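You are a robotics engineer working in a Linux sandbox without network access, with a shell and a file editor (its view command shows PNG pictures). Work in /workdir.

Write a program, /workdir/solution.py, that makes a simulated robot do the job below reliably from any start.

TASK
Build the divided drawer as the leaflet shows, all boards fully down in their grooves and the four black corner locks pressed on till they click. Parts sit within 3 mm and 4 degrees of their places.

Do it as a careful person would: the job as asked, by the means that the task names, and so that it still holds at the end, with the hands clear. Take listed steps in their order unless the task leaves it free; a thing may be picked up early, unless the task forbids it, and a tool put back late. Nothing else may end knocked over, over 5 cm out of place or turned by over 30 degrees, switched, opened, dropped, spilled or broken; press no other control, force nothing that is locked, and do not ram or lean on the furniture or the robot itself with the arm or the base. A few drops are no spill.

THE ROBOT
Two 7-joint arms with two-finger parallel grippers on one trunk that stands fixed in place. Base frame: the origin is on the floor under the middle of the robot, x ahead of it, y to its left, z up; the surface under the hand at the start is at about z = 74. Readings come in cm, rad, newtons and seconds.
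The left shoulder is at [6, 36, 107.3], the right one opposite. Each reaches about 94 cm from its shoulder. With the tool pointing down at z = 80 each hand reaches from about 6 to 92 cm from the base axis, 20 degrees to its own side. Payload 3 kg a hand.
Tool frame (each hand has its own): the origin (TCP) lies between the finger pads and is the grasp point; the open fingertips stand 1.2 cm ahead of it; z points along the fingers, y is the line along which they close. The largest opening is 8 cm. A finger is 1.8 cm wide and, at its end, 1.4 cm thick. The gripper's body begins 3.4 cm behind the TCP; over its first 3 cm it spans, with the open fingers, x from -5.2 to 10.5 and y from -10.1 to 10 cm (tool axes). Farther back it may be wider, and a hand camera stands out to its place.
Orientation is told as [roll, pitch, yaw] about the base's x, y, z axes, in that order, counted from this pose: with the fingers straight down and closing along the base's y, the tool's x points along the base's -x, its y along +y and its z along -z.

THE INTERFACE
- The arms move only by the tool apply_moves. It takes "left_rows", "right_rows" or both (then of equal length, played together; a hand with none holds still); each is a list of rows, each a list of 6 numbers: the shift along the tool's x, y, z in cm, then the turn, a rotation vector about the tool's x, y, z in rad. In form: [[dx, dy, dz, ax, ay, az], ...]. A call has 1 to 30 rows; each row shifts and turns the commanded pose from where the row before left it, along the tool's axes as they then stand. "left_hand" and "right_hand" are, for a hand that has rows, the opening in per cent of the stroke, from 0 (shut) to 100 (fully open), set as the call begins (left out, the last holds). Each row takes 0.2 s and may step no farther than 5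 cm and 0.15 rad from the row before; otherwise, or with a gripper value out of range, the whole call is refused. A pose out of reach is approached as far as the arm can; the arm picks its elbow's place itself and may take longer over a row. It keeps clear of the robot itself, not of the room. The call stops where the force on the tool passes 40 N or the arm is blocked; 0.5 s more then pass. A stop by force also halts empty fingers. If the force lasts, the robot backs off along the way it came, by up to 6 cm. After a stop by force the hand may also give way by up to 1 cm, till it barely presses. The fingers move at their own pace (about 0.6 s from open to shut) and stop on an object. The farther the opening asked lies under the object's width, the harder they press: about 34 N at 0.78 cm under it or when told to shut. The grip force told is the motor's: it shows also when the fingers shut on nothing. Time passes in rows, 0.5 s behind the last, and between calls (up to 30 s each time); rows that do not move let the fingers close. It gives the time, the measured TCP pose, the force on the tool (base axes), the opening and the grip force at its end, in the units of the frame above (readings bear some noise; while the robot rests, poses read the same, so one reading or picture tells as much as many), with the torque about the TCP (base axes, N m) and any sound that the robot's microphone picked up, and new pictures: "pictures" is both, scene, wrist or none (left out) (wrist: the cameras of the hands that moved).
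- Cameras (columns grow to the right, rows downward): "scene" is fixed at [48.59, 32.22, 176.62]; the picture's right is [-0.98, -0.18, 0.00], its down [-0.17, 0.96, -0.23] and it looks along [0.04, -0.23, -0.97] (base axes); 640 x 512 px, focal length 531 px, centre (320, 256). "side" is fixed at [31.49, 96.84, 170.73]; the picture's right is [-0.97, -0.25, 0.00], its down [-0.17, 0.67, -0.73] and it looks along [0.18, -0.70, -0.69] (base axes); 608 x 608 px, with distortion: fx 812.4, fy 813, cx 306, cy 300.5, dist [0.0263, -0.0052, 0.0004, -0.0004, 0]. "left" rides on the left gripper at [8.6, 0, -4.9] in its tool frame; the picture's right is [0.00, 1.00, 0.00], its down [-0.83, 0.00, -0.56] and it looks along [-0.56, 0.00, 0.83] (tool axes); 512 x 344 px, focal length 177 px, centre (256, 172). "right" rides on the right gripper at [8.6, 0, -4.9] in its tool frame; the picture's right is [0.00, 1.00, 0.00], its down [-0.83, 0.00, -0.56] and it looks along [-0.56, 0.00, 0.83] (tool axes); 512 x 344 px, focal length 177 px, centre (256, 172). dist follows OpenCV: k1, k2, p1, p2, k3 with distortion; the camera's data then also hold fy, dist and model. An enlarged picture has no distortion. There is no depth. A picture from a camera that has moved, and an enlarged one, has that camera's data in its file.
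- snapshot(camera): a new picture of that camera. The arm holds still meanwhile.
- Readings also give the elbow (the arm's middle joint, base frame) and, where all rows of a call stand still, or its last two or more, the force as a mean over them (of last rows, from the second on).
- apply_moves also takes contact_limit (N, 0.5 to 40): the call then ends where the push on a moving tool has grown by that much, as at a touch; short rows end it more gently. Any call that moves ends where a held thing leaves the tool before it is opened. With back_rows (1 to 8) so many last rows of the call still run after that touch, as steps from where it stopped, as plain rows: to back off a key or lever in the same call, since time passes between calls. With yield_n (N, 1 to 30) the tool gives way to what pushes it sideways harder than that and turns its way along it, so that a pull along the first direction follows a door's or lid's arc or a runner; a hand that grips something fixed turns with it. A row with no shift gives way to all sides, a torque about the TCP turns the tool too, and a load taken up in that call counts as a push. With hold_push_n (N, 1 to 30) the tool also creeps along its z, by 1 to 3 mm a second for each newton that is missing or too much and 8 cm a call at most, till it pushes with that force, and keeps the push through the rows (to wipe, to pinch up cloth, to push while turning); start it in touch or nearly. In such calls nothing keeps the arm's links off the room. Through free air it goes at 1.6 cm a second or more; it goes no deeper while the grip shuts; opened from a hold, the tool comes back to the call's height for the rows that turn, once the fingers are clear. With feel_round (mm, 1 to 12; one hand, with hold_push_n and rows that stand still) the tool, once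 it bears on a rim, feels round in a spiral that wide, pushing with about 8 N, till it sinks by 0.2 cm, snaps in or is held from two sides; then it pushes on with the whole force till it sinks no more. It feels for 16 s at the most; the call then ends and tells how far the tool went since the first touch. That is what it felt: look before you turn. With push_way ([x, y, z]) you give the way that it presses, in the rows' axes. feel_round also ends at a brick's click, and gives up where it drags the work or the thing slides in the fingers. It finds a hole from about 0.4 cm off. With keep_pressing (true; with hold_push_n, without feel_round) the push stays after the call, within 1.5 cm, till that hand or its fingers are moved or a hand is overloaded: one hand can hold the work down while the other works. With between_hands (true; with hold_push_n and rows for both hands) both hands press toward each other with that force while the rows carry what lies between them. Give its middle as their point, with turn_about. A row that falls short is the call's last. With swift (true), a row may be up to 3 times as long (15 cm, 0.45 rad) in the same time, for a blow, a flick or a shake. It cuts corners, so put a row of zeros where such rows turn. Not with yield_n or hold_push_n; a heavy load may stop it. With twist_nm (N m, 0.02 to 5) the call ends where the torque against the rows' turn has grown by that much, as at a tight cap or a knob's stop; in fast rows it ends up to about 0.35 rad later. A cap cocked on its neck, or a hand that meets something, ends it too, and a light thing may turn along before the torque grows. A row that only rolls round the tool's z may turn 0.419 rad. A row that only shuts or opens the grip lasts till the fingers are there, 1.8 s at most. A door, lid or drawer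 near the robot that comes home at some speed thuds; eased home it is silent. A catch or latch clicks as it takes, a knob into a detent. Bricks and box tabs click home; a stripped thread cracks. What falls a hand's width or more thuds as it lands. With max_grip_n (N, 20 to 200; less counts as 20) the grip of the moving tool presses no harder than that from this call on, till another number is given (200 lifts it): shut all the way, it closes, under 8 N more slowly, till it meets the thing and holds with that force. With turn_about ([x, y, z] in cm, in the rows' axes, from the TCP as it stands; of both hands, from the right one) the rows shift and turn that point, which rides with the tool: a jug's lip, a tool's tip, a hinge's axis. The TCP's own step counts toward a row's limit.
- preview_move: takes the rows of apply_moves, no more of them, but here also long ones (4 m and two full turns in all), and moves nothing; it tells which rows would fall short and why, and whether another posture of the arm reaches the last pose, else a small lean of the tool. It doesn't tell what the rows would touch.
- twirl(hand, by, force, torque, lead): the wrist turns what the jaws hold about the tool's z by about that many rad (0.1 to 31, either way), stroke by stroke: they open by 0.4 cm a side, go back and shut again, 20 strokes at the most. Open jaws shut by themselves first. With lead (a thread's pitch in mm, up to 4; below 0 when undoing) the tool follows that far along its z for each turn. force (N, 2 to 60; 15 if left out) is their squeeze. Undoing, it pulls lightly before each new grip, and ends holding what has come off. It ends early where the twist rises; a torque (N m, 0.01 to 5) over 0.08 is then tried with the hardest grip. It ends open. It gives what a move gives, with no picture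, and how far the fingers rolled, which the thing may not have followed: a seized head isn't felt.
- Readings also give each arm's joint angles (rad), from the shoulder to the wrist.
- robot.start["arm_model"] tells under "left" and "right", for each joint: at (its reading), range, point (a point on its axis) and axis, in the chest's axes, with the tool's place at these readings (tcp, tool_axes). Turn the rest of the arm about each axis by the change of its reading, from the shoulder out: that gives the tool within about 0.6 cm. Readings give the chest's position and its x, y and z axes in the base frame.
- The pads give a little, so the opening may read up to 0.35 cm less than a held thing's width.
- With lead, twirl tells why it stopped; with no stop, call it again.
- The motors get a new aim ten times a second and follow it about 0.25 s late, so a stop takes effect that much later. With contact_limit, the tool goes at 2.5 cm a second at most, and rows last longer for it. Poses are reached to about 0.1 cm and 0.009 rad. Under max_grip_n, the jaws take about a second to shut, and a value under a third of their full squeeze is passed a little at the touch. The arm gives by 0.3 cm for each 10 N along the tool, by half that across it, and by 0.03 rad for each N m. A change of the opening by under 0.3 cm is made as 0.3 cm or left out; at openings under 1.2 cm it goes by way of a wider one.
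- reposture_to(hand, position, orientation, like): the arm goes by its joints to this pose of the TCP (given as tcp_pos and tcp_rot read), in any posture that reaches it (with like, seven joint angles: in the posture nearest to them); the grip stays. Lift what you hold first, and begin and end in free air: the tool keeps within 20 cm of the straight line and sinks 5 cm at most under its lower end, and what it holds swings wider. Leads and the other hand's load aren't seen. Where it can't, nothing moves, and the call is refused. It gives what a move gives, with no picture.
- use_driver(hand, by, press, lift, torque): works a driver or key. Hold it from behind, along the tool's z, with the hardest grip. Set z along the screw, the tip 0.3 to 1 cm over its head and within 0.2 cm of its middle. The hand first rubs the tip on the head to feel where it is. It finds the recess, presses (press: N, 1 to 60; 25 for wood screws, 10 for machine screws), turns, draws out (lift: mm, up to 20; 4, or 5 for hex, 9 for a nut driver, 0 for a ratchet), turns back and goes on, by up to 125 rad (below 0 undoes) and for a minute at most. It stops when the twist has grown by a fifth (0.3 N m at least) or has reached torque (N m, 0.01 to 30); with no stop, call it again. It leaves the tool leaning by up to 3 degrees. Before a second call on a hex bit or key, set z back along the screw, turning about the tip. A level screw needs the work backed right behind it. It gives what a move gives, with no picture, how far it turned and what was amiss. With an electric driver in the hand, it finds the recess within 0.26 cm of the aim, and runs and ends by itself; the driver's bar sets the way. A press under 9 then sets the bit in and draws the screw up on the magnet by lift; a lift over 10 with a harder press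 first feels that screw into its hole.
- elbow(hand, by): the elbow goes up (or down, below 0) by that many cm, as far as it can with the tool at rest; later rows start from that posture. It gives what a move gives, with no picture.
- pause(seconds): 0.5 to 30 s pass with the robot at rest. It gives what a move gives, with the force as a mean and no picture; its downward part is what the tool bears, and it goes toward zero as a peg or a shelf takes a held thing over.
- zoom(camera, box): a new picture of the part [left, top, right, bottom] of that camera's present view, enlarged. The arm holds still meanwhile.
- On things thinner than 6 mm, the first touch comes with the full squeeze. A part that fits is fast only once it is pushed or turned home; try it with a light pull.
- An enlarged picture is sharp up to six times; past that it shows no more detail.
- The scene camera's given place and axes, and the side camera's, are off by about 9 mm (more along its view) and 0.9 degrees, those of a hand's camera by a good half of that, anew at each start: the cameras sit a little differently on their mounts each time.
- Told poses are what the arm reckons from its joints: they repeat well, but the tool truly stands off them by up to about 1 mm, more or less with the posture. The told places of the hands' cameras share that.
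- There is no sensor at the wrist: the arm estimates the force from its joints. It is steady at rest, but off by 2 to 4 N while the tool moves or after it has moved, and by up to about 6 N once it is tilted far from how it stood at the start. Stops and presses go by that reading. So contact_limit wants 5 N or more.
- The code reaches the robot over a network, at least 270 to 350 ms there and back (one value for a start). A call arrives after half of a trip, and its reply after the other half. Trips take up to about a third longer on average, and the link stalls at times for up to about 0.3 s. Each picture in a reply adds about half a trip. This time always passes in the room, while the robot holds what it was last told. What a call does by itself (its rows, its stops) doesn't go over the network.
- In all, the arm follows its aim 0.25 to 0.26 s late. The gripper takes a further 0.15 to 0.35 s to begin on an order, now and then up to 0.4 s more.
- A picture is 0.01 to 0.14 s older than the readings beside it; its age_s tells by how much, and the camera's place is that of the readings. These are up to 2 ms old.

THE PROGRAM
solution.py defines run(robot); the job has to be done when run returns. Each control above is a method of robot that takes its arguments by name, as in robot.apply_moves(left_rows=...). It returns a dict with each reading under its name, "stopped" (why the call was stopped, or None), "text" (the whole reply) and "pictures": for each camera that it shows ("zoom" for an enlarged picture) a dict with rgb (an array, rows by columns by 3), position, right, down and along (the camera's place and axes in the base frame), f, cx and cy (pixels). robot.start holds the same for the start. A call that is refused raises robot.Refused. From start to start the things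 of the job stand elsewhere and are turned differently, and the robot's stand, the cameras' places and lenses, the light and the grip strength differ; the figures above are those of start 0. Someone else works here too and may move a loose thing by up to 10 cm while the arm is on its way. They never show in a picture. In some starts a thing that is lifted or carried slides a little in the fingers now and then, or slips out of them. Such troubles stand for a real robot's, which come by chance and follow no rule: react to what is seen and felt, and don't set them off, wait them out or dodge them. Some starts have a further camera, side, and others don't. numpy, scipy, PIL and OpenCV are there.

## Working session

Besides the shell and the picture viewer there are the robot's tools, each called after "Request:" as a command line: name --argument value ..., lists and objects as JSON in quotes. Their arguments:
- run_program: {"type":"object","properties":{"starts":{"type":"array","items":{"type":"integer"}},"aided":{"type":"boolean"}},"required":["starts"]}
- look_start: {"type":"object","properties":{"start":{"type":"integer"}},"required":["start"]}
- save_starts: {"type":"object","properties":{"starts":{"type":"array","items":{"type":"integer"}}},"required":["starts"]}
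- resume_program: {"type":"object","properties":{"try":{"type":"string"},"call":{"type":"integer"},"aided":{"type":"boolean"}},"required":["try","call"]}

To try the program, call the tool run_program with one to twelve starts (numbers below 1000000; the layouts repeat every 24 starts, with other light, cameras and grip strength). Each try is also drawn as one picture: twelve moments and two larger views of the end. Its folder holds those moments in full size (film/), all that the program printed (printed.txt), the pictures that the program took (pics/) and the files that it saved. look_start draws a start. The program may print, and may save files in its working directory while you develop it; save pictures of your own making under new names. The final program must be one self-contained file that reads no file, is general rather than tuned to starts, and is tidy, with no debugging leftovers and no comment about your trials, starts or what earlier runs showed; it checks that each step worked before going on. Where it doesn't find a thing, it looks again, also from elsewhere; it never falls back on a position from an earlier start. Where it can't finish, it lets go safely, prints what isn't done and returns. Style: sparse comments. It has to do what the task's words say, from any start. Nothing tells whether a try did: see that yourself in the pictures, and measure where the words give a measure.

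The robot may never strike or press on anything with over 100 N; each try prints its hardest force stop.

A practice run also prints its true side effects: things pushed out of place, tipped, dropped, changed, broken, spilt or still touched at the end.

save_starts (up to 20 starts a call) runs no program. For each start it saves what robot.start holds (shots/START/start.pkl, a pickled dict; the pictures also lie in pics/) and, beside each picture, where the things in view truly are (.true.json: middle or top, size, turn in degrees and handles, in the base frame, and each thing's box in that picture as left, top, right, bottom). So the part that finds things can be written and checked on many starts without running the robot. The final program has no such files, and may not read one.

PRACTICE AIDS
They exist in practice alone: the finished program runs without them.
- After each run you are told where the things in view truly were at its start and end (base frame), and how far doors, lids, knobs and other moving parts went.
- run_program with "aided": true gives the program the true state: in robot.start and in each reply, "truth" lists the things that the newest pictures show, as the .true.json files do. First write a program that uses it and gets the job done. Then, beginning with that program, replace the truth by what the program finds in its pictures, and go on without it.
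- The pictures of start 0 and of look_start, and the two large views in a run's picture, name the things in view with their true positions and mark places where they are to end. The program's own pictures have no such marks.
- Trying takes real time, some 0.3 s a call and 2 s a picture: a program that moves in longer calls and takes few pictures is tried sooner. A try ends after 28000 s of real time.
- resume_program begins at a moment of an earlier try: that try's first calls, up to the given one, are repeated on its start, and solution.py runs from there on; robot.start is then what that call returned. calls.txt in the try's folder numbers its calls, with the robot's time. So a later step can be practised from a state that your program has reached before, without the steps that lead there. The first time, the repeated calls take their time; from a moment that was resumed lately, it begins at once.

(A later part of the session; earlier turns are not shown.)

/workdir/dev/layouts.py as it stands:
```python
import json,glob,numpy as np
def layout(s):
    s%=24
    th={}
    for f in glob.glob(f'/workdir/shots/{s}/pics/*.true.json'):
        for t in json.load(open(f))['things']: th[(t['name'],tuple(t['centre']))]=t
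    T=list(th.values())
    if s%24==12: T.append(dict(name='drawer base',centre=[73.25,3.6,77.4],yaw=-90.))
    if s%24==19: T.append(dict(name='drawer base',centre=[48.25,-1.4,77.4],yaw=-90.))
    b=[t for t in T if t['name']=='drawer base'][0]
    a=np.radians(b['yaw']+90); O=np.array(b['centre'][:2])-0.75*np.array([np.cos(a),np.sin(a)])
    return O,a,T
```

```bash
cd /workdir; cat src/g_locks.py; cat dev/hook.py; cat dev/vt.py dev/lg.py dev/show.py dev/ed.py dev/plan.py
```

```text
# ---------------------------------------------------------------- locks

LOCK_OPENING, EASY_FETCH, SURE = 3.8, 14, 0.46
LOCK_TILTS = (-0.2, 0.0, 0.2, 0.35, 0.45, 0.55, 0.6, 0.65, 0.72, 0.8)


def table_like(colour):
    """Tells for colours, given as shares of the table's, whether they may be the table in light or shade."""
    bright = colour.mean(-1)
    return (np.ptp(colour, axis=-1) < 0.22 * bright + 0.03) & (bright > 0.3) & (bright < 1.45)


def dark_spots(bench, view):
    """Places on the table that may be locks, the likeliest first."""
    centre, axis = bench.drawer.T[:2, 3], span(55, 0.25)
    grid = np.stack(np.meshgrid(centre[0] + axis, centre[1] + axis, [TABLE + 0.65], indexing="ij"), -1)[:, :, 0]
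    colour = view.sample(view.project(grid)[0], view.rgb) / bench.table(view)
    bright, bare = colour.mean(-1), view.bare(grid, bench.stands() + bench.leaflets)
    plain = table_like(colour) & bare
    dx, dy = np.meshgrid(span(2.75, 0.25), span(2.75, 0.25))
    radius, sector = np.hypot(dx, dy), np.arctan2(dy, dx) // (np.pi / 4) % 8

    def mean(values, where):
        return cv2.filter2D(np.float32(values), -1, np.float32(where / where.sum()))

    core, ring = (radius > 0.4) & (radius < 1.0), (radius > 1.7) & (radius < 2.7)
    beside = [(mean(bright * bare, ring & (sector == k)) + 0.1) / (mean(bare, ring & (sector == k)) + 0.1) for k in range(8)]
    darkness = 1 - mean(bright, core) / np.maximum(np.sort(beside, axis=0)[1], 0.05)
    score = darkness * (mean(plain, ring) / (mean(bare, ring) + 0.1)) ** 2
    score *= (mean(bare, core) > 0.4) & (mean(np.ptp(colour, axis=-1), core) < 0.15) & (grid[..., 0] > 20)
    score /= 1 + (np.linalg.norm(grid[..., :2] - centre, axis=-1) / 55) ** 4
    peaks = (score >= ndimage.maximum_filter(score, 11)) & (score > 0.08)
    return grid[peaks][np.argsort(-score[peaks])] - 0.65 * UP


def fit_lock(bench, views, place, within):
    """Fits a lock that stands near a place. Returns how sure that is, and the lock."""
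    view, others = views[-1], bench.stands() + bench.leaflets
    T = search([view], LOCK.shape, [planar(*place)], (span(within, 0.15), span(within, 0.15), [0]), 0.15)[0]
    lock = Body(LOCK.shape, T, [0.5, 0.5, 0.02, 0.002, 0.002, 0.002])
    score = fit(views, [lock], others, reach=(0.3, 0.2, 0.15, 0.1))
    lock.sigma = None
    circle = np.array([(np.cos(a), np.sin(a), 0) for a in np.arange(24) * np.pi / 12])
    inside, outside = (apply(lock.T, circle * radius + 0.65 * UP) for radius in (0.8, 2.2))
    inside, outside = inside[view.bare(inside, others)], outside[view.bare(outside, others)]
    if min(len(inside), len(outside)) < 6:
        return 0.0, lock
    inside, outside = (view.sample(view.project(p)[0], view.rgb) + 1.0 for p in (inside, outside))
    colour = np.percentile(inside, 40, axis=0) / np.percentile(outside, 70, axis=0)
    return score * (colour.mean() < 0.72) * (np.ptp(colour) < 0.25), lock


def views_round_drawer(bench):
    yield bench.clear_scene()
    for y, x in itertools.product((-26, 0, 26), (16, -14)):
        place = apply(bench.drawer.T, (x, y, 0))
        for arm in bench.nearest_arms(place):
            bench.ready(arm)
            view = bench.overlook(arm, place[None], 36)
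            if view is not None:
                yield view
                break


def find_locks(bench, wanted):
    """Finds the locks that still lie about. Returns the pictures that were taken."""
    found, pictures = [], []
    for view in views_round_drawer(bench):
        pictures.append(view)
        spots = [p for p in dark_spots(bench, view) if np.linalg.norm(view.T[:3, 3] - p) < 0.35 * view.f]
        for spot in spots[:12 if view.camera == "scene" else 6]:
            if all(np.linalg.norm(spot - lock.T[:3, 3]) > 1.8 for score, lock in found if score > SURE):
                score, lock = fit_lock(bench, [zoom(bench.robot, view, spot + 0.65 * UP, 5.0)], spot, 1.0)
                score -= 0.12 * sum(np.linalg.norm(lock.T[:3, 3] - miss) < 1.5 for miss in bench.misses)
                same = [f for f in found if apart(lock.T, f[1].T, (0, 0, 0)) < 2]
                found = [f for f in found if f not in same] + [max(same + [(score, lock)], key=lambda f: f[0])]
                bench.locks = [lock for score, lock in found if score > SURE]
                if len(bench.locks) == wanted:
                    return pictures
    if not bench.locks:
        score, lock = max(found, key=lambda f: f[0], default=(0, None))
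        if score < 0.15:
            raise Trouble("a lock isn't to be seen")
        bench.locks = [lock]
    return pictures


def clutter(bench, pictures, centre):
    """Points low over the table round a place that no picture shows to be free."""
    points = np.array(list(itertools.product(centre[0] + span(15, 1), centre[1] + span(15, 1), TABLE + np.array([1.0, 3.0, 5.0]))))
    free, seen = np.zeros((2, len(points)), bool)
    for view in pictures:
        known = view.bare(points, bench.things())
        colour = view.sample(view.project(points)[0], cv2.blur(view.rgb, (3, 3))) / bench.table(view)
        free |= known & (np.ptp(colour, axis=1) < 0.3 * colour.mean(1) + 0.05)
        seen |= known
    return points[seen & ~free]


def lock_hold(yaw, tilt):
    """The tool in a lock's frame, with the fingertips just clear of what the lock stands on."""
    T = tool_pose((0, 0, 0.75), yaw, tilt)
    return shifted(T, -T[:3, 2] * (1.2 * np.cos(tilt) + 0.9 * abs(np.sin(tilt)) - 0.58) / np.cos(tilt))


def easiest_hold(bench, arm, place, tilt, lock=None, litter=(), sight=None):
    """The best way for a hand to stand at a lock's place at this tilt, as (cost, tool pose)."""
    options = []
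    for yaw in np.arange(60) * np.pi / 30:
        T = planar(*place) @ lock_hold(yaw, tilt)
        cost = arm.strain(T, raised(T, 6)) + 0.1 * abs(arm.roll(T)[1])
        options.append((cost + (0 if sight is None else 2 - 2 * arm.sees(raised(T, 1.5), sight)), T))
    best, hand = (np.inf, None), fingers(LOCK_OPENING)
    for cost, T in sorted(options, key=lambda option: option[0]):
        if cost >= best[0]:
            break
        room = arm.room(T, PALM.skin(), bench.things(lock))
        room = min(room, 0.3 + clearance(apply(T, hand.skin()), bench.things(lock if sight is None else bench.drawer)))
        cost += 3 * max(0, 1.2 - room) + 15 * max(0, 0.5 - room) if room > 0.05 else np.inf
        if len(litter):
            cost += 2 * max(0, 1.5 - clearance(litter, [Body(PALM + hand, T)]))
        if cost < best[0]:
            best = cost, T
    return best


def free_spots(bench, pictures):
    """Bare places of the table near the drawer."""
    spots = []
    for x, y in itertools.product(span(20, 2), span(22, 2)):
        patch = apply(bench.drawer.T, [(x + dx, y + dy, 0.05) for dx in span(2.5, 1.25) for dy in span(2.5, 1.25)])
        if clearance(patch + UP * 0.3, bench.things()) > 0.3 and any(
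                table_like(view.sample(view.project(patch)[0], view.rgb) / bench.table(view)).all()
                and view.bare(patch, bench.things()).all() for view in pictures):
            spots.append(np.r_[patch[:, :2].mean(0), TABLE])
    return spots


def stud_hold(bench, arm, stud, tilt):
    sight = apply(bench.drawer.T, [(x, y, RIM) for x in span(11, 2.75) for y in span(14, 3.5) if np.hypot(x - stud[0], y - stud[1]) < 16])
    return easiest_hold(bench, arm, apply(bench.drawer.T, (*stud, RIM)), tilt, sight=sight)


class Fetch:
    """A way to bring a lock to a stud. With no stud it is set down, to be taken up in another way."""

    def __init__(self, cost, arm, lock, grasp, put, stud=None):
        self.cost, self.arm, self.lock, self.grasp, self.put, self.stud = cost, arm, lock, grasp, put, stud


def easiest_fetch(bench, pictures, studs):
    """The best way to get on with the stud that is hardest to reach, or None."""
    ways = list(itertools.product(bench.arms, LOCK_TILTS))
    litter = {lock: clutter(bench, pictures, lock.T[:3, 3]) for lock in bench.locks}
    grasps = {(way, lock): easiest_hold(bench, way[0], lock.T[:3, 3], way[1], lock, litter[lock])
              for way in ways for lock in bench.locks}
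    puts = {(way, stud): stud_hold(bench, way[0], stud, way[1]) for way in ways for stud in studs}
    effort = {(arm, tilt): 2 * abs(tilt - 0.2) + 0.5 * arm.parked + (not arm.lens.quality) for arm, tilt in ways}

    def relays(stud):
        second = min(ways, key=lambda way: puts[way, stud][0] + effort[way])
        spots = sorted(free_spots(bench, pictures), key=lambda p: max(np.linalg.norm(a.shoulder - p) for a in bench.arms))
        for spot in spots[:6]:
            onward = puts[second, stud][0] + easiest_hold(bench, second[0], spot, second[1])[0]
            for first in ways:
                lock = min(bench.locks, key=lambda other: grasps[first, other][0])
                cost, grasp = grasps[first, lock]
                if np.isfinite(cost + onward):
                    down, put = easiest_hold(bench, first[0], spot, first[1], lock)
                    yield Fetch(cost + down + onward + effort[first] + 3, first[0], lock, grasp, put)

    for stud in sorted(studs, key=lambda s: -min(puts[way, s][0] for way in ways)):
        direct = (Fetch(grasps[way, lock][0] + puts[way, stud][0] + effort[way], way[0], lock, grasps[way, lock][1],
                        puts[way, stud][1], stud) for way in ways for lock in bench.locks)
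        best = min(direct, key=lambda fetch: fetch.cost)
        if best.cost > EASY_FETCH:
            best = min([best, *relays(stud)], key=lambda fetch: fetch.cost)
        if np.isfinite(best.cost):
            return best
    return None


def take_lock(bench, arm, lock, grasp):
    """Picks a lock up, if it still lies where it was seen."""
    bench.ready(arm)
    rim, screens = apply(lock.T, LOCK.shape.edges[:16, 0]), bench.stands() + bench.leaflets
    above, found = raised(grasp, 6), lock
    if hidden(rim, (above @ arm.eye.T)[:3, 3], screens).any():
        above = bench.lookout(arm, rim, 20, sum(arm.roll(grasp)), screens)
    if above is not None:
        bench.travel(arm, above, LOCK_OPENING)
        score, found = fit_lock(bench, arm.look_closely(rim, 3.0), lock.T[:3, 3], 1.2)
        if score < 0.45 * arm.lens.quality:
            bench.misses.append(lock.T[:3, 3])
            return False
    grasp = shifted(grasp, found.T[:3, 3] - lock.T[:3, 3])
    if apart(arm.T, raised(grasp, 6), np.eye(3) * 10) > 2.5:
        bench.travel(arm, raised(grasp, 6), LOCK_OPENING)
    arm.move(raised(grasp, 2.2), step=1.5)
    arm.align(raised(grasp, 2.2), np.eye(4), 0, (0.06, 0.1))
    arm.lower(arm.T[2, 3] - grasp[2, 3], 0.4, guard=8)
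    if apart(arm.T, grasp, (0, 0, 0)) < 0.35:
        held = inv(arm.T) @ planar(*found.T[:3, 3], sum(arm.roll(arm.T)))
        arm.move(opening=0)
        if abs(arm.gap - LOCK.thickness + 0.15) < 0.3:
            arm.load = Load(LOCK, shifted(held, (0, -held[1, 3], 0)), arm.T)
            bench.locks.remove(lock)
            arm.lower(-2, 1.0)
            return True
        arm.release(LOCK_OPENING)
        bench.misses.append(lock.T[:3, 3])
    arm.shunned.append(grasp)
    arm.lower(-6, 2.0)
    return False


def set_down(bench, arm, put):
    bench.travel(arm, raised(put, 2.5))
    arm.lower(3.0, 0.4, guard=7)
    bench.locks.append(Body(LOCK.shape, levelled(arm.T @ arm.load.T, TABLE)))
    arm.release(LOCK_OPENING)
    arm.lower(-6, 2.0)


def gauge_lock(load, views):
    """Measures whether the lock has slid in the fingers. Returns its pose in the tool frame."""
    views, found = [from_tool(view) for view in views], []
    for guess in [load.T] + search(views, LOCK.shape, [load.T], (span(0.8, 0.1), [0], span(0.8, 0.1)), 0.1, 2):
        body = Body(LOCK.shape, guess, [0.05, 0.03, 0.05, 0.002, 0.05, 0.002])
        score = fit(views, [body], reach=(0.15, 0.12, 0.08, 0.06))
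        found.append((score - 0.15 * apart(body.T, load.T, (0, 0, 0)), body.T[:3, 3]))
    slide = max(found, key=lambda f: f[0])[1] - load.T[:3, 3]
    return shifted(load.T, slide) if np.linalg.norm(slide) > 0.15 else load.T


def press_lock(bench, arm, stud, put):
    """Presses the held lock onto a stud. Tells whether it clicked; if not, it is still held."""
    drawer, rise = bench.drawer, STUD_TOP - RIM + 0.7
    seat = planar(*stud, RIM, heading(put @ arm.load.T) - heading(drawer.T))
    presses = 0
    for _ in range(6):
        bench.travel(arm, raised(drawer.T @ seat @ inv(arm.load.T), rise))
        views = arm.look_closely(apply(drawer.T, [(*stud, RIM + 1)]), 2.0)
        arm.load.T = gauge_lock(arm.load, views)
        if not bench.track(arm, drawer, views):
            continue
        goal = drawer.level() @ seat @ inv(arm.load.T)
        arm.align(raised(goal, rise), arm.load.T, 0, (0.05, 0.05))
        arm.sounds = ""
        arm.lower(rise + 0.2, 0.25, guard=8)
        for _ in range(10):
            if "snap" in arm.sounds or arm.force[2] > 35 or arm.lower(0.25, 0.15):
                break
        arm.lower(-0.03 * max(arm.force[2], 0), 0.3)
        if "snap" in arm.sounds:
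            arm.release(LOCK_OPENING)
            arm.lower(-5, 1.5)
            drawer.add(LOCK, planar(*stud, RIM))
            return True
        arm.lower(arm.T[2, 3] - goal[2, 3] - rise, 0.5)
        presses += 1
        if presses == 2:
            break
    return False


def fit_locks(bench):
    studs = list(STUDS)
    for _ in range(20):
        if not bench.locks:
            pictures = find_locks(bench, len(studs))
        fetch = with_room(bench, lambda: easiest_fetch(bench, pictures, studs), EASY_FETCH)
        if fetch is None:
            raise Trouble("no hand can bring a lock to its stud")
        arm = fetch.arm
        try:
            if not take_lock(bench, arm, fetch.lock, fetch.grasp):
                bench.locks = []
            elif fetch.stud is None:
                set_down(bench, arm, fetch.put)
            elif press_lock(bench, arm, fetch.stud, fetch.put):
                studs.remove(fetch.stud)
            else:
                set_down(bench, arm, arm.load.origin)
        except Lost:
            arm.release(LOCK_OPENING)
            bench.locks = []
        if not studs:
            return
    raise Trouble("the locks don't click onto their studs")




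# ======================= dev hooks
import pickle, time, traceback, functools
from PIL import Image
np.set_printoptions(precision=3, suppress=True, linewidth=200)
_LOG = []; _N = [0]; _B = [None]; _T0 = time.process_time(); _CALLS = [0]
_F = open('trace.txt', 'w')
def _p(*a): print(f'[{_CALLS[0]} {time.process_time()-_T0:.0f}]', *a, file=_F, flush=True)
def _xy(T): return f'({T[0,3]:.2f},{T[1,3]:.2f},{T[2,3]:.2f},{np.degrees(heading(T)):.2f})'
def _draw(view, bodies, k=1):
    im = np.ascontiguousarray(cv2.resize(view.rgb, None, fx=k, fy=k, interpolation=cv2.INTER_CUBIC))
    for m in mark([view], bodies):
        uv = m.place()[0]; s = m.support(max(0.8, view.f / 600))
        for p, w in zip(uv, s):
            cv2.circle(im, (int(round((p[0] + .5) * k * 16 - 8)), int(round((p[1] + .5) * k * 16 - 8))), 16, (0, 255, 0) if w > .4 else (255, 0, 0), -1, cv2.LINE_AA, 4)
    return im
def _save(tag, views, bodies):
    ims = [_draw(v, bodies) for v in views]; h = max(i.shape[0] for i in ims)
    Image.fromarray(np.hstack([np.pad(i, ((0, h - i.shape[0]), (0, 0), (0, 0))) for i in ims])).save(f'd{_N[0]:03d}_{tag}.jpg', quality=88)
    _p('pic', _N[0], tag); _N[0] += 1
def _wrap(owner, name, after=None, before=None):
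    f = owner[name] if isinstance(owner, dict) else getattr(owner, name)
    def g(*a, **k):
        pre = before(*a, **k) if before else None
        r = f(*a, **k)
        if after:
            try: after(r, pre, *a, **k)
            except Exception: traceback.print_exc()
        return r
    if isinstance(owner, dict): owner[name] = g
    else: setattr(owner, name, g)
_G = globals()
class _Rob:
    def __init__(s, r): s.r = r; s.start = r.start; s.Refused = r.Refused
    def __getattr__(s, n):
        def f(**k):
            _CALLS[0] += 1
            r = getattr(s.r, n)(**k)
            for c, p in (r.get('pictures') or {}).items():
                _LOG.append(dict(p, cam=k.get('camera', c), call=_CALLS[0], tool={a.side: (a.T.copy(), a.gap, a.lens.T.copy(), a.load and a.load.T.copy()) for a in _B[0].arms},
                                 stands=[x.T for x in [_B[0].drawer, *_B[0].holders]], slens=_B[0].lens.T.copy(), truth=r.get('truth')))
            h = [l for l in r.get('text', '').splitlines() if l.startswith('heard')]
            if (r.get('stopped') and 'as was asked' not in r['stopped']) or h: _p('  !', n, r.get('stopped'), h, {x: r[x] for x in r if 'wrist_force' in x and x.split('_')[0] + '_rows' in k})
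            return r
        return f
_wrap(Bench, '__init__', lambda r, p, s, robot: _B.__setitem__(0, s))
def _held(arm): return []
_wrap(Bench, 'find', lambda r, p, s, st, views=(): _p('find', st.name, _xy(st.T)))
_wrap(Bench, 'find_leaflets', lambda r, p, s, v: (_p('leaflets', [_xy(b.T) for b in s.leaflets]), _save('survey', v[:3], s.things())))
_wrap(Bench, 'ready', lambda r, p, s, arm: r and (_p('ready', arm.side, len(r), round(arm.lens.quality, 2), untwist(arm.lens.T), _xy(s.drawer.T)), _save('cal', r, s.stands())))
def _tr(r, p, s, arm, st, views):
    _p('track', st.name, r, untwist(inv(p) @ st.T), round(agreement(mark(views, [st], _held(arm) + s.stands(st))) / arm.lens.quality, 2)); _save('track', views[:2], s.stands())
_wrap(Bench, 'track', _tr, lambda s, arm, st, views: st.T.copy())
_AL = [None]
def _miss(s):
    goal, held, L, lst = _AL[0]; e = apply(inv(goal @ held) @ s.T @ held, [(L / 2, 0, 0), (-L / 2, 0, 0)]) - [(L / 2, 0, 0), (-L / 2, 0, 0)]
    lst.append('%d/%d,%d' % tuple(np.rint(100 * np.array([e[0, 0], e[0, 1], e[1, 1]]))))
def _a0(s, goal, held, L, tol): _AL[0] = (goal, held, L, []); _miss(s)
def _a1(r, p, s, *a): _p('align', round(r, 2), ' '.join(_AL[0][3]), 'slack', round(s.slack(s.T), 1)); _AL[0] = None
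_wrap(Arm, 'align', _a1, _a0)
def _mv(r, p, s, *a, **k):
    if _AL[0]: _miss(s)
    if k.get('guard') or k.get('step') == 0.15: _p('guarded', round(a[-1][2, 3] - p[2, 3], 2), 'went', (s.T[:3, 3] - p[:3, 3]), 'z', s.T[2, 3], 'F', s.force, 'gap', s.gap, 'STOP' if r else '')
_wrap(Arm, 'move', _mv, lambda s, *a, **k: s.T.copy())
0 and _wrap(Arm, 'lower', lambda r, p, s, by, step, guard=None: guard and _p('lower', round(by, 2), 'went', (s.T[:3, 3] - p[:3, 3]), 'z', s.T[2, 3], 'F', s.force, 'gap', s.gap), lambda s, *a, **k: s.T.copy())
def _gb0(b, c): _p('PLAN', c.board[0].name, c.arm.side, c.stand.name, 'slot', c.board[1][:2, 3], 'hold', c.hold[:3, 3], 'tilt', round(float(np.arcsin(c.hold[2, 0])), 2), 'camx', round(c.hold[0, 0]), 'slack', round(c.arm.slack(c.pick), 1), round(c.arm.slack(c.put), 1), 'cost', round(c.cost, 1))
_wrap(_G, 'grip_board', lambda r, p, b, c: _p('grip', None if r is None else r[:3, 3], 'gap', c.arm.gap), _gb0)
_wrap(_G, 'slide_drawer', lambda r, p, b, pull: _p('slid', pull, untwist(inv(b.drawer.home) @ b.drawer.T)))
def _ib(r, p, b, arm, kind, seat):
    _p('INSPECT', kind.name, 'down' if r is seat else untwist(inv(seat) @ r)); _save('inspect', [_LV[0]], [b.drawer, Body(kind.shape, b.drawer.T @ r)])
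_LV = [None]
_wrap(Arm, 'look', lambda r, p, s: _LV.__setitem__(0, r))
_wrap(_G, 'inspect_board', _ib)
def _ga(r, p, load, views):
    d = apart(r, load.T, [(13, 0, 0), (-13, 0, 0)]); vs = [from_tool(v) for v in views]; b = [Body(load.kind.shape, r)]
    _p('gauge', len(views), round(d, 2), untwist(inv(load.T) @ r), round(agreement(mark(vs, b)), 2))
    if d > .3: _save('gauge', vs, b)
_wrap(_G, 'gauge_board', _ga)
_wrap(Bench, 'travel', lambda r, p, s, arm, *a, **k: abs(arm.joints[2]) > .6 and _p('joints', arm.side, arm.joints, arm.T[:3, 3]))
_wrap(Arm, 'straighten', lambda r, p, s: _p('STRAIGHTEN', s.side, p, s.joints), lambda s: list(s.joints))
def _fl(r, p, b, views, place, within):
    _p('fit_lock', np.array(place), round(r[0], 2), _xy(r[1].T)); _save('lock', views, [r[1]])
_wrap(_G, 'fit_lock', _fl)
_wrap(_G, 'dark_spots', lambda r, p, b, v: _p('spots', v.camera, r[:10, :2].round(1).tolist()))
_wrap(_G, 'easiest_fetch', lambda r, p, *a: _p('PLAN lock', *((r.arm.side, _xy(r.lock.T), 'grasp', _xy(r.grasp), 'tilt', round(float(np.arcsin(r.grasp[2, 0])), 2), 'stud', r.stud, _xy(r.put), 'slack', round(r.arm.slack(r.grasp), 1), round(r.arm.slack(r.put), 1), 'cost', round(r.cost, 1)) if r else ('none',))))
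_wrap(_G, 'take_lock', lambda r, p, b, arm, *a: _p('take_lock', r, arm.gap))
_wrap(_G, 'press_lock', lambda r, p, b, arm, *a: _p('press_lock', r))
def _gl(r, p, load, views):
    vs = [from_tool(v) for v in views]; _p('gauge_lock', untwist(inv(load.T) @ r)[:3], round(agreement(mark(vs, [Body(LOCK.shape, r)])), 2))
    if r is not load.T: _save('gaugelock', vs, [Body(LOCK.shape, r)])
_wrap(_G, 'gauge_lock', _gl)
def _truth(c):
    tr = _LOG[-1]['truth']; tr = tr['things'] if isinstance(tr, dict) else tr or []
    for t in tr:
        if np.linalg.norm(np.array(t['centre'][:2]) - c[:2]) < 14 and 'holder' not in t['name']: _p('   truth', t['name'], t['centre'], 'yaw', t['yaw'], 'tilt', t['tilt'], t['foot_top_z'])
def _rec0(b, arm, carry):
    c = (arm.T @ inv(carry.hold))[:3, 3]; _p('SLIPPED', carry.board[0].name, 'board at', c, 'from', (carry.stand.T @ carry.board[1])[:3, 3])
    pts = np.array([[c[0] + a, c[1] + e, TABLE] for a in (-14, 14) for e in (-14, 14)]); y = sum(arm.roll(arm.T))
    arm.lower(-8, 3)
    for dy in (1.5, -1.5, 0):
        T = b.lookout(arm, pts, 30, y + dy * 1.0)
        if T is not None: b.travel(arm, T); _save('slip', [arm.look()], b.stands())
    _truth(c); _save('slip', [b.clear_scene()], b.stands())
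_wrap(_G, 'recover', None, _rec0)
_run = run
def run(robot):
    try: _run(_Rob(robot))
    except Exception: traceback.print_exc(file=__import__('sys').stdout)
    pickle.dump(_LOG, open('log.pkl', 'wb'))
    _p('END')
import sys,glob,pickle,time
sys.path.insert(0,'/workdir/dev')
for f in sorted(glob.glob('/workdir/src/*.py')): exec(compile(open(f).read(),f,'exec'))
from layouts import layout
from mont import mont
from PIL import Image
np.set_printoptions(precision=3,suppress=True,linewidth=170)
def draw(view,bodies,others=(),k=2,found=False):
    im=cv2.resize(view.rgb,None,fx=k,fy=k,interpolation=cv2.INTER_CUBIC)
    for m in mark([view],bodies,others):
        uv=m.place()[0]; s=m.support(max(0.8,view.f/600))
        for p,w in zip(uv,s):
            cv2.circle(im,(int(round((p[0]+.5)*k*16-8)),int(round((p[1]+.5)*k*16-8))),int(16*1.2),(0,255,0) if w>.4 else (255,0,0),-1,cv2.LINE_AA,4)
    return Image.fromarray(im)
def true_world(s):
    O,a,T=layout(s); out={'base':planar(*O,74,a)}; b=[]
    for t in T:
        k={'drawer front':FRONT,'drawer back':BACK,'long divider':LONG,'short divider':SHORT}.get(t['name'])
        if k:
            y=np.radians(t['yaw']); y=y if abs(wrap(y-a))<1.5 else y+np.pi
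            P=planar(*t['centre'][:2],74.5,y)
            if k is FRONT: P=P@planar(0,-0.95)
            b.append((k,P))
    return out['base'],b,T
exec(open('/workdir/dev/vt.py').read())
def lview(p):
    L=Lens(.6,.015)
    if p['cam']=='scene':
        L.T=p['slens']; return View(p,L),None,None
    T,gap,lT,ld=p['tool'][p['cam']]; L.T=lT
    return View(p,L,[Body(fingers(gap,0.12)+Shape(boxes=[[(-3.0,-10,-9),(3.0,10,-3.6)]]),T)]),T,ld
class O: pass
import sys,glob
from PIL import Image
ims=[Image.open(glob.glob(f'{sys.argv[1]}/d{int(i):03d}_*')[0]) for i in sys.argv[2].split(',')]
k=float(sys.argv[3]) if len(sys.argv)>3 else 1
W=max(i.width for i in ims); cols=max(1,int(1600/k)//W); rows=[ims[i:i+cols] for i in range(0,len(ims),cols)]
im=Image.new('RGB',(W*min(cols,len(ims)),sum(max(i.height for i in r) for r in rows))); y=0
for r in rows:
    for j,i in enumerate(r): im.paste(i,(j*W,y))
    y+=max(i.height for i in r)
im.resize((int(im.width*k),int(im.height*k)),Image.LANCZOS).save('pics/a.png')
def sub(p,a,b,n=1):
    p='/workdir/'+p; s=open(p).read(); assert s.count(a)>=1,(p,a); open(p,'w').write(s.replace(a,b) if n==0 else s.replace(a,b,n))
def cut(p,a,z,b):
    p='/workdir/'+p; s=open(p).read(); i=s.index(a); j=s.index(z,i) if z else len(s); open(p,'w').write(s[:i]+b+s[j:])
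MAIN=False; exec(open("/workdir/dev/t11.py").read())
MAIN="plan.py" in sys.argv[0]
LF=pickle.load(open('dev/lf.pkl','rb'))
def world(s):
    r=O(); r.start=pickle.load(open(f'shots/{s}/start.pkl','rb')); b=Bench(r); b.drawer.T=true_world(s)[0]; holders(b,s); D=b.drawer.T; b.drawer.home=D.copy()
    for h,y in zip(b.holders,(25,-25)):
        if h.T is None: h.T=D@planar(0,y)
    b.leaflets=[Body(LEAFLET,levelled(LF[s][1][0],74) if LF[s][1] else D@planar(32,0))]
    T=layout(s)[2]
    b.true_locks=[Body(LOCK.shape,planar(*t['centre'][:2],74)) for t in T if t['name']=='corner lock']
    b.valves=np.array([apply(D,(x+dx,y+dy,z)) for x in (10.5,18) for y in (-42,-48) for dx in (-1.3,0,1.3) for dy in (-1.7,0,1.7) for z in (1,3,5)])
    for a in b.arms: a.lens.quality=.7; a.parked=True
    return b
def clutter(bench,pictures,centre): return bench.valves
def free_spots(bench, pictures):
    spots=[]
    for x, y in itertools.product(span(20, 2), span(22, 2)):
        patch = apply(bench.drawer.T, [(x + dx, y + dy, 0.05) for dx in span(2.5, 1.25) for dy in span(2.5, 1.25)])
        if clearance(patch + UP * 0.3, bench.things()) > 0.3: spots.append(np.r_[patch[:, :2].mean(0), TABLE])
    return spots
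def use(b,arm):
    for a in b.arms: a.parked=a is not arm
out=[]
def slide_drawer(b,pull):
    out.append(f'SLIDE{pull}'); b.drawer.T=b.drawer.home@planar(-pull,0)
if MAIN:
  for s in eval(sys.argv[1]):
    b=world(s); out=[]; t0=time.time()
    for kind,seat in SEATS:
        sources = [(holder, board) for holder in b.holders for board in holder.parts if board[0] is kind]
        seats = [seat, seat @ planar(0, 0, 0, np.pi)][:1 + kind.reversible]
        c = with_room(b, lambda: easiest_carry(b, sources, [b.drawer.T @ T for T in seats]), 6)
        if c:
            use(b,c.arm); hold=c.hold; holder,board=c.stand,c.board
            off=-hold[0,3]*np.sign(-hold[0,0]); 
            out.append(f"{c.arm.side[0]}{off:.1f}/{np.arcsin(abs(hold[2,0]))*np.sign(hold[2,0]):.2f}({min(c.arm.slack(c.pick),c.arm.slack(c.put)):.0f})")
        else:
            out.append('FAIL-'+kind.name); holder,board=sources[0]
        holder.remove(board); b.drawer.add(kind,seat)
    print(s,' '.join(out)); b.drawer.T=b.drawer.home.copy()
    b.locks=list(b.true_locks); studs=list(STUDS); out=[]
    for _ in range(8):
        if not studs: break
        f=with_room(b,lambda: easiest_fetch(b,[],studs),EASY_FETCH)
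        if f is None: out.append('FAIL %s %s'%([apply(inv(b.drawer.T),l.T[:3,3])[:2].round().tolist() for l in b.locks],studs)); break
        arm,lock,grasp,stud,put=f.arm,f.lock,f.grasp,f.stud,f.put
        use(b,arm); b.locks.remove(lock)
        out.append(f"{arm.side[0]}{apply(inv(b.drawer.T),lock.T[:3,3])[:2].round().astype(int).tolist()}>{'relay' if stud is None else STUDS.index(stud)} t{np.arcsin(grasp[2,0]):.2f}({arm.slack(grasp):.1f},{arm.slack(put):.1f}) c{f.cost:.0f}")
        if stud is None: b.locks.append(Body(LOCK.shape,levelled(put@inv(grasp)@lock.T,74)))
        else: studs.remove(stud); b.drawer.add(LOCK,planar(*stud,RIM))
    print('   ',' '.join(out),round(time.time()-t0),flush=True)
```

```bash
cd /workdir; ls runs | tail -30 | tr '\n' ' '; echo; cat runs/021_start13/trace.txt | tail -22 | cut -c1-220; python3 dev/show.py runs/021_start13 $(ls runs/021_start13 | grep slip | head -4 | sed 's/d0*\([0-9]*\)_.*/\1/' | paste -sd,) 1
```

```text
016_start1 016_start3 016_start5 016_start7 017_start1 017_start3 017_start5 017_start7 018_start1 018_start11 018_start12 018_start17 018_start20 018_start22 018_start4 018_start8 019_start11 020_start17 021_start1 021_start10 021_start11 021_start13 021_start14 021_start15 021_start17 021_start22 021_start4 021_start6 021_start8 021_start9 
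[71 36] align 0.27 4/2,-2 slack 6.2
[72 36] guarded -3.01 went [ 0.   -0.03 -3.04] z 80.2 F [2.17 0.16 1.77] gap 3.11 
[75 36] grip None gap 3.11
[75 36] PLAN front left holder slot [0.   5.85] hold [ 4.9 -0.   5.6] tilt 0.33 camx 1 slack 6.2 20.5 cost 0.5
[77 37] track holder True [-0.005  0.011 -0.017 -0.001  0.001 -0.   ] 0.83
[77 37] pic 16 track
[78 37] align 0.95 2/-9,1 slack 6.3
[79 37] guarded -3.02 went [ 0.01  0.   -3.05] z 80.18 F [1.16 1.43 1.5 ] gap 3.11 
[82 37] grip None gap 3.11
[82 37] PLAN front left holder slot [0.   5.85] hold [ 4.9 -0.   5.6] tilt 0.33 camx 1 slack 6.2 20.5 cost 0.5
[84 37] track holder True [-0.009  0.006 -0.005  0.    -0.     0.   ] 0.82
[84 37] pic 17 track
[85 37] align 0.59 1/6,-1 slack 6.2
[86 37] guarded -2.96 went [-0.02 -0.01 -2.95] z 80.22 F [-0.13  1.34  1.56] gap 3.11 
[89 37] grip None gap 3.11
[89 37] PLAN front left holder slot [0.   5.85] hold [ 4.9 -0.   5.6] tilt 0.33 camx 1 slack 6.2 20.5 cost 0.5
[91 38] track holder True [ 0.003 -0.001  0.01  -0.     0.    -0.   ] 0.83
[91 38] pic 18 track
[92 38] align 0.57 2/-4,6 slack 6.3
[93 38] guarded -2.96 went [ 0.01 -0.02 -2.96] z 80.22 F [1.16 1.01 0.95] gap 3.11 
[96 38] grip None gap 3.11
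[98 38] END
```

View /workdir/pics/a.png

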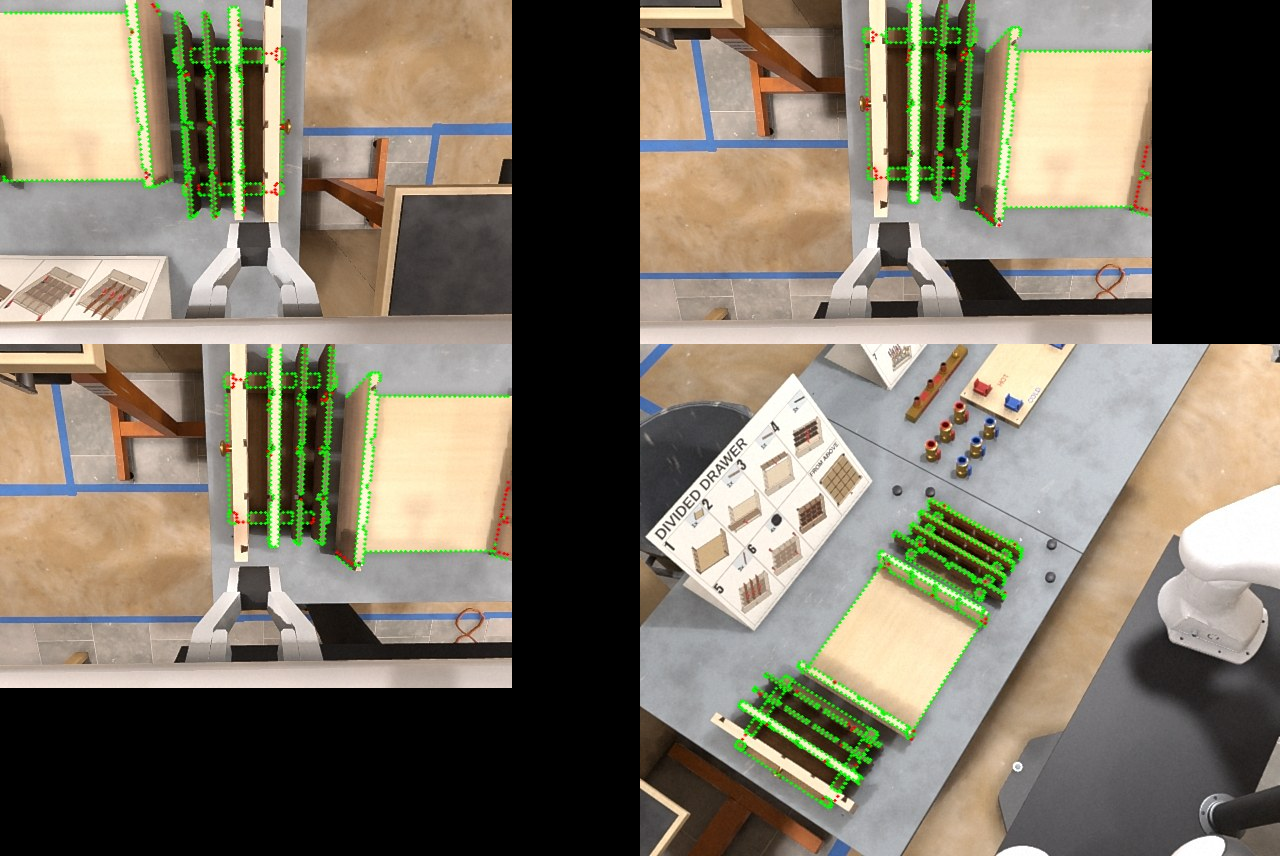

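```bash
cd /workdir; grep -rl "preview" runs/*/calls.txt | head -5; grep -rh -i -A3 "short" runs/00*/printed.txt | cut -c1-420 | awk '!s[substr($0,1,40)]++' | head -14; cat dev/t23.py; python3 -c "
import pickle
s=pickle.load(open('shots/0/start.pkl','rb'))
for j in s['arm_model']['right']['joints']: print(j)
print({k:v for k,v in s['arm_model']['right'].items() if k!='joints'})
import cv2; print(cv2.__version__)"
```

```text
runs/007_start0/calls.txt
runs/019_start11/calls.txt
[{'name': 'drawer front', 'centre': [45.0, 16.0, 115.6], 'size': [31.2, 3.7, 6.2], 'yaw': 180.0, 'tilt': 0, 'foot_top_z': [112.5, 118.7]}, {'name': 'drawer back', 'centre': [51.5, 30.3, 77.2], 'size': [27.0, 1.2, 5.4], 'yaw': 180.0, 'tilt': 0, 'foot_top_z': [74.5, 79.9]}, {'name': 'long divider', 'centre': [51.5, 26.6, 76.8], 'size': [27.0, 0.6, 4.6], 'yaw': 0.0, 'tilt': 0, 'foot_top_z': [74.5, 79.1]}, {'name': 'long
--
   TRUTH [('short div', [52.5, 10.3, 77.1], 0.0, 0), ('short div', [52.0, -22.5, 76.8], 6.0, 0), ('short div', [52.4, -25.9, 76.8], 6.0, 0), ('drawer ba', [53.3, 3.6, 77.4], -90.0, 0)]
right go [49.71 10.25 78.86] err [ 0.   -0.08 -0.7 ] [0.    0.001 0.   ] F [0.2, 2.3, 2.0] gap 1.93
right go [49.72 10.17 87.16] err [-0.01 -0.06 -0.07] [0.    0.001 0.   ] F [0.1, 1.4, 1.6] gap 1.93
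   TRUTH [('short div', [52.5, 10.2, 77.1], 0.0, 0), ('short div', [52.0, -22.5, 76.8], 6.0, 0), ('short div', [52.4, -25.9, 76.8], 6.0, 0), ('drawer ba', [53.3, 3.6, 77.4], -90.0, 0)]
right go [ 49.27 -22.74  86.6 ] err [-0.07  0.    0.14] [-0.0014 -0.0062 -0.0007] F [0.5, 2.2, 0.8] gap 1.93
right go [ 49.27 -22.74  80.6 ] err [-0.02  0.04 -0.08] [-0.0003  0.003  -0.0017] F [0.8, 1.1, 2.1] gap 1.93
right go [ 49.27 -22.74  78.6 ] err [ 0.   -0.01  0.02] [-0.0003  0.003  -0.0017] F [0.2, 1.4, 2.1] gap 1.93
right go [49.74  3.64 78.87] err [-0.05 -0.07 -0.72] [-0.004  0.     0.   ] F [-1.1, 0.2, 0.5] gap 1.93
right go [49.68  3.57 87.16] err [ 0.02 -0.05  0.03] [ 0.007  0.007 -0.   ] F [0.6, 0.2, 0.1] gap 1.93
right go [ 49.62 -26.19  86.6 ] err [-0.07 -0.04  0.03] [ 0.0039 -0.0086  0.0013] F [0.6, 1.4, -0.9] gap 1.93
right go [ 49.62 -26.19  80.6 ] err [-0.05  0.05 -0.03] [-0.0093  0.002   0.0013] F [0.9, 1.8, 0.5] gap 1.93
right go [ 49.62 -26.19  78.6 ] err [ 0.03  0.   -0.05] [-0.0005  0.005   0.0023] F [0.7, 3.2, 0.9] gap 1.93
exec(open('/workdir/dev/vt.py').read())
def fk(m,q,chest=np.array([0,0,107.29])):
    T=np.eye(4); out=[]
    for a,p,ax,x in zip(m['at'],m['point'],m['axis'],q):
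        p=np.array(p); R=turn(np.array(ax)*(x-a)); out.append((apply(T,p)+chest,T[:3,:3]@ax)); T=T@pose(R,p-R@p)
    return out,apply(T,m['tcp'])+chest
if __name__=='__main__':
  st=pickle.load(open('shots/17/start.pkl','rb')); m=st['arm_model']['right']; print(st['chest position'])
  D=planar(62.9,4.3,74,np.radians(45))
  for q in ([0.3, 1.253, -0.164, 1.089, -0.316, 0.133, -2.536],[0.297, 1.3, -0.166, 1.03, -0.319, 0.131, -2.524]):
    o,t=fk(m,q,np.array(st['chest position'])); print('tcp',t,'elbow',o[3][0],'W',o[5][0],'ax5',o[4][1],'ax6',o[5][1])
    W,f,n=o[5][0],o[4][1],o[5][1]; e=np.cross(n,f)
    for name,p in (('corner',(-13,-15.6,6.2)),('corner2',(-11.2,-15.6,6.2)),('stud',(-10.8,-13.8,6.9)),('front',(-13,-10,6.2)),('front',(-13,-5,6.2))):
        d=apply(D,p)-W; print(name,apply(D,p),'f',round(d@f,1),'n',round(d@n,1),'e',round(d@e,1))
  print(st['arm_model']['left'])Traceback (most recent call last):
  File "<string>", line 4, in <module>
    for j in s['arm_model']['right']['joints']: print(j)
             ~~~~~~~~~~~~~~~~~~~~~~~^^^^^^^^^^
KeyError: 'joints'
```

```bash
cd /workdir; grep -h -i -B0 -A1 "preview\|row " runs/019_start11/printed.txt runs/007_start0/printed.txt | cut -c1-330 | head -14; cat dev/reach.py | head -30; python3 -c "
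import pickle,numpy as np
np.set_printoptions(precision=2,suppress=True)
s=pickle.load(open('shots/0/start.pkl','rb'))
for side in ('right','left'):
  m=s['arm_model'][side]
  for a,r,p,x in zip(m['at'],m['range'],m['point'],m['axis']): print(a,r,p,np.array(x))
  print(m['tcp'],m['tool_axes'])
import cv2; print(cv2.__version__)"
```

```text
left hand out of reach, approached as far as the arm can: row 2 (row 2: joint 1 at its end (1 is at 
[[ 0.62  0.75  0.21 74.48]
--
dict_keys(['stopped', 'text', 'left hand would fall short', 'pictures']) left hand would fall short: row 1 (row 1: joint 1 at its end (1 is at the shoulder); short by 4.3 cm and 0.227 rad; another posture of the arm reaches the last pose)
--
{'stopped': None, 'text': 'left hand would fall short: row 2 (row 2: the arm is stretched; short by 10.1 cm and 0.0 rad; no clear posture reaches the last pose from here)', 'left hand would fall short': 'row 2 (row 2: the arm is stretched; short by 10.1 cm and 0.0 rad; no clear posture reaches the last pose from here)', 'truth':
every row is in reach
left hand would fall short: row 2 (row 2: joint 2, 7 at its end (1 is at the shoulder); short by 0.1 cm and 0.401 rad; another posture of the arm reaches the last pose)
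left go [ 40  45 110] err [-0.19  0.01 -0.01] [-0.    -0.003 -0.002] F [-0.2, -0.5, 0.1] gap 8.01
import sys; sys.path.insert(0,'dev')
from layouts import *
from lib0 import rpy
S={'L':np.array([6,36,107.3]),'R':np.array([6,-36,107.3])}
def marg(h,p,R):
    z=R[:,2]; d=np.array(p)-20.7*z-S[h]; a=d@z; r=np.sqrt(d@d-a*a)
    return 71.9-np.hypot(a,r-8.8)
def best(h,c,yaw,tc,tyaw,offs,z0,z1,sym,tilts):
    out=[]
    for flip in(0,np.pi):
      for tf in([0,np.pi] if sym else [0]):
        for t in tilts:
          for o in offs:
            m=[]
            for cc,y,zs in((c,yaw+flip,(z0,z0+8)),(tc,tyaw+flip+tf,(z1,z1+7))):
                for z in zs:
                    u=np.array([np.cos(y),np.sin(y)]); m.append(marg(h,[*(cc+o*u),z],rpy(0,np.radians(t),y)))
            out.append((round(min(m),1),h,int(np.degrees(flip)),int(np.degrees(tf)),t,o))
    return max(out)
for s in range(24):
    O,a,T=layout(s); Rz=np.array([[np.cos(a),-np.sin(a)],[np.sin(a),np.cos(a)]])
    o=f'{s} {O.round(0)} '
    def rep(n,t,tc,tyaw,offs,sym,dy=0):
        c=np.array(t['centre'][:2]); y=np.radians(t['yaw'])+dy
        b0=max(best(h,c,y,O+Rz@tc,tyaw,offs[:2],79,79,sym,[0]) for h in 'LR')
        if b0[0]>1.5: return ''
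        b=max(best(h,c,y,O+Rz@tc,tyaw,offs,79,79,sym,range(-15,30,5)) for h in 'LR')
        return f' {n}:{b0[0]}->{[float(v) if not isinstance(v,str) else v for v in b]}'
    g=lambda n:[t for t in T if t['name']==n]
    o+=rep('front',g('drawer front')[0],[-12.1,0],a+np.pi/2,[0,3.3,-3.3],False,np.pi)
0.24696 [-2.86234, 2.86234] [6.0, -36.0, 0.0] [0. 0. 1.]
0.2344 [-1.72788, 1.72788] [6.0, -36.0, 0.0] [-0.24  0.97  0.  ]
0.08849 [-2.86234, 2.86234] [13.12, -34.21, 30.74] [0.23 0.06 0.97]
1.97327 [0.10472, 3.03687] [20.69, -31.54, 28.83] [-0.33  0.94  0.02]
-0.02531 [-2.86234, 2.86234] [54.4, -19.53, 12.66] [ 0.76  0.27 -0.59]
0.93515 [-0.57596, 3.12414] [54.4, -19.53, 12.66] [-0.34  0.94  0.  ]
0.34784 [-3.64774, 2.07694] [62.67, -16.53, 1.95] [-0.  0. -1.]
[62.67, -16.53, -8.05] [[-1.0, -0.0003, 0.0003], [-0.0003, 1.0, 0.0], [-0.0003, 0.0, -1.0]]
0.15062 [-2.86234, 2.86234] [6.0, 36.0, 0.0] [ 0.  0. -1.]
-0.34366 [-1.72788, 1.72788] [6.0, 36.0, 0.0] [0.15 0.99 0.  ]
0.12636 [-2.86234, 2.86234] [-4.53, 37.6, 29.75] [ 0.33 -0.05 -0.94]
2.61642 [0.10472, 3.03687] [2.93, 35.41, 32.51] [0.27 0.96 0.04]
0.05637 [-2.86234, 2.86234] [36.49, 26.95, 13.94] [-0.74  0.18  0.65]
0.86621 [-0.57596, 3.12414] [36.49, 26.95, 13.94] [ 0.23  0.97 -0.  ]
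0.23353 [-3.64774, 2.07694] [45.06, 24.91, 3.25] [-0.  0.  1.]
[45.07, 24.9, -6.75] [[-1.0, -0.0004, -0.0007], [-0.0004, 1.0, -0.0007], [0.0007, -0.0007, -1.0]]
4.12.0
```

```bash
cd /workdir; grep -v "pic \|track\|align\|fit_lock" runs/021_start4/trace.txt | tail -32 | cut -c1-250
```

```text
[185 63] take_lock True 2.07
[188 64] gauge_lock [0. 0. 0.] 0.32
[189 64]   ! apply_moves stopped in row 8 (right hand): the force on the tool changed by as much as was asked; the commanded pose now lies on the row's line, as far along as the tool got ['heard: snap'] {'right_wrist_force': [1.3, 0.7, -0.2]}
[189 64] guarded -1.6 went [-0.01  0.04 -1.36] z 81.83 F [ 1.3  0.7 -0.2] gap 2.07 STOP
[192 64] press_lock True
[192 73] PLAN lock right (64.13,-65.76,74.00,0.00) grasp (64.28,-65.76,75.53,180.00) tilt 0.2 stud (11.8, -14.05) (59.55,-55.43,81.77,-168.00) slack 10.6 19.9 cost 0.3
[197 73] guarded -2.14 went [-0.01 -0.04 -2.1 ] z 75.56 F [-0.49 -0.02  1.39] gap 3.78 
[199 73] take_lock True 2.07
[202 74] gauge_lock [ 0.187  0.007 -0.166] 0.44
[206 74] guarded -1.6 went [ 0.    0.   -0.87] z 82.49 F [1.6 0.  2.1] gap 2.07 STOP
[207 74] guarded -0.25 went [0.01 0.   0.  ] z 82.49 F [1.29 0.5  7.83] gap 2.07 
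[208 74] guarded -0.25 went [ 0.   -0.01  0.  ] z 82.49 F [-0.05  1.   12.53] gap 2.07 
[209 74] guarded -0.25 went [0.01 0.   0.  ] z 82.49 F [-1.91  1.49 17.07] gap 2.07 
[210 74] guarded -0.25 went [ 0.01  0.   -0.01] z 82.48 F [-4.61  2.21 23.71] gap 2.07 
[211 74] guarded -0.25 went [ 0.07  0.   -0.04] z 82.44 F [-6.08  2.69 28.06] gap 2.04 
[212 74] guarded -0.25 went [ 0.05  0.   -0.04] z 82.4 F [-5.12  2.96 31.4 ] gap 2.04 
[213 74]   ! apply_moves stopped in row 4 (right hand): the force on the tool passed its limit at 69 N (the readings are from after the stop); the commanded pose is now the measured one ['heard: snap'] {'right_wrist_force': [1.9, 0.2, 4.1]}
[213 74] guarded -0.25 went [ 0.02  0.13 -0.82] z 81.58 F [-4.28  2.83 30.98] gap 2.02 STOP
[216 74] press_lock True
[216 82] PLAN lock right (65.20,-49.18,74.00,0.00) grasp (65.35,-49.15,75.53,-168.00) tilt 0.2 stud (-10.8, 13.8) (36.91,-27.35,81.71,-90.00) slack 15.1 5.1 cost 0.5
[222 82] guarded -2.18 went [ 0.05  0.   -2.23] z 75.47 F [ 0.9  -0.51  1.87] gap 3.84 
[224 82] take_lock True 2.1
[227 82] gauge_lock [0. 0. 0.] 0.39
[229 83] guarded -1.6 went [ 0.03  0.   -1.27] z 81.82 F [0.1 1.  2.8] gap 2.1 STOP
[230 83] guarded -0.25 went [ 0.01  0.   -0.01] z 81.81 F [-1.27 -0.32  8.67] gap 2.1 
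[231 83] guarded -0.25 went [ 0.    0.   -0.03] z 81.78 F [-3.43 -2.08 18.73] gap 2.1 
[232 83]   ! apply_moves None ['heard: snap'] {'right_wrist_force': [-4.0, -2.6, 22.6]}
[232 83] guarded -0.25 went [-0.01  0.   -0.06] z 81.72 F [-4.07 -2.72 22.89] gap 2.1 
[235 83] press_lock True
[235 87] PLAN lock left (30.62,-43.91,74.00,0.00) grasp (29.78,-43.53,75.65,-24.00) tilt 0.8 stud (11.8, 14.05) (58.94,-26.91,81.89,-54.00) slack 3.0 4.8 cost 11.3
[245 90] ready left 4 0.78 [ 0.068  0.343  0.407  0.007 -0.006 -0.006] (47.64,-41.46,73.94,-0.11)
[251 90] END
```

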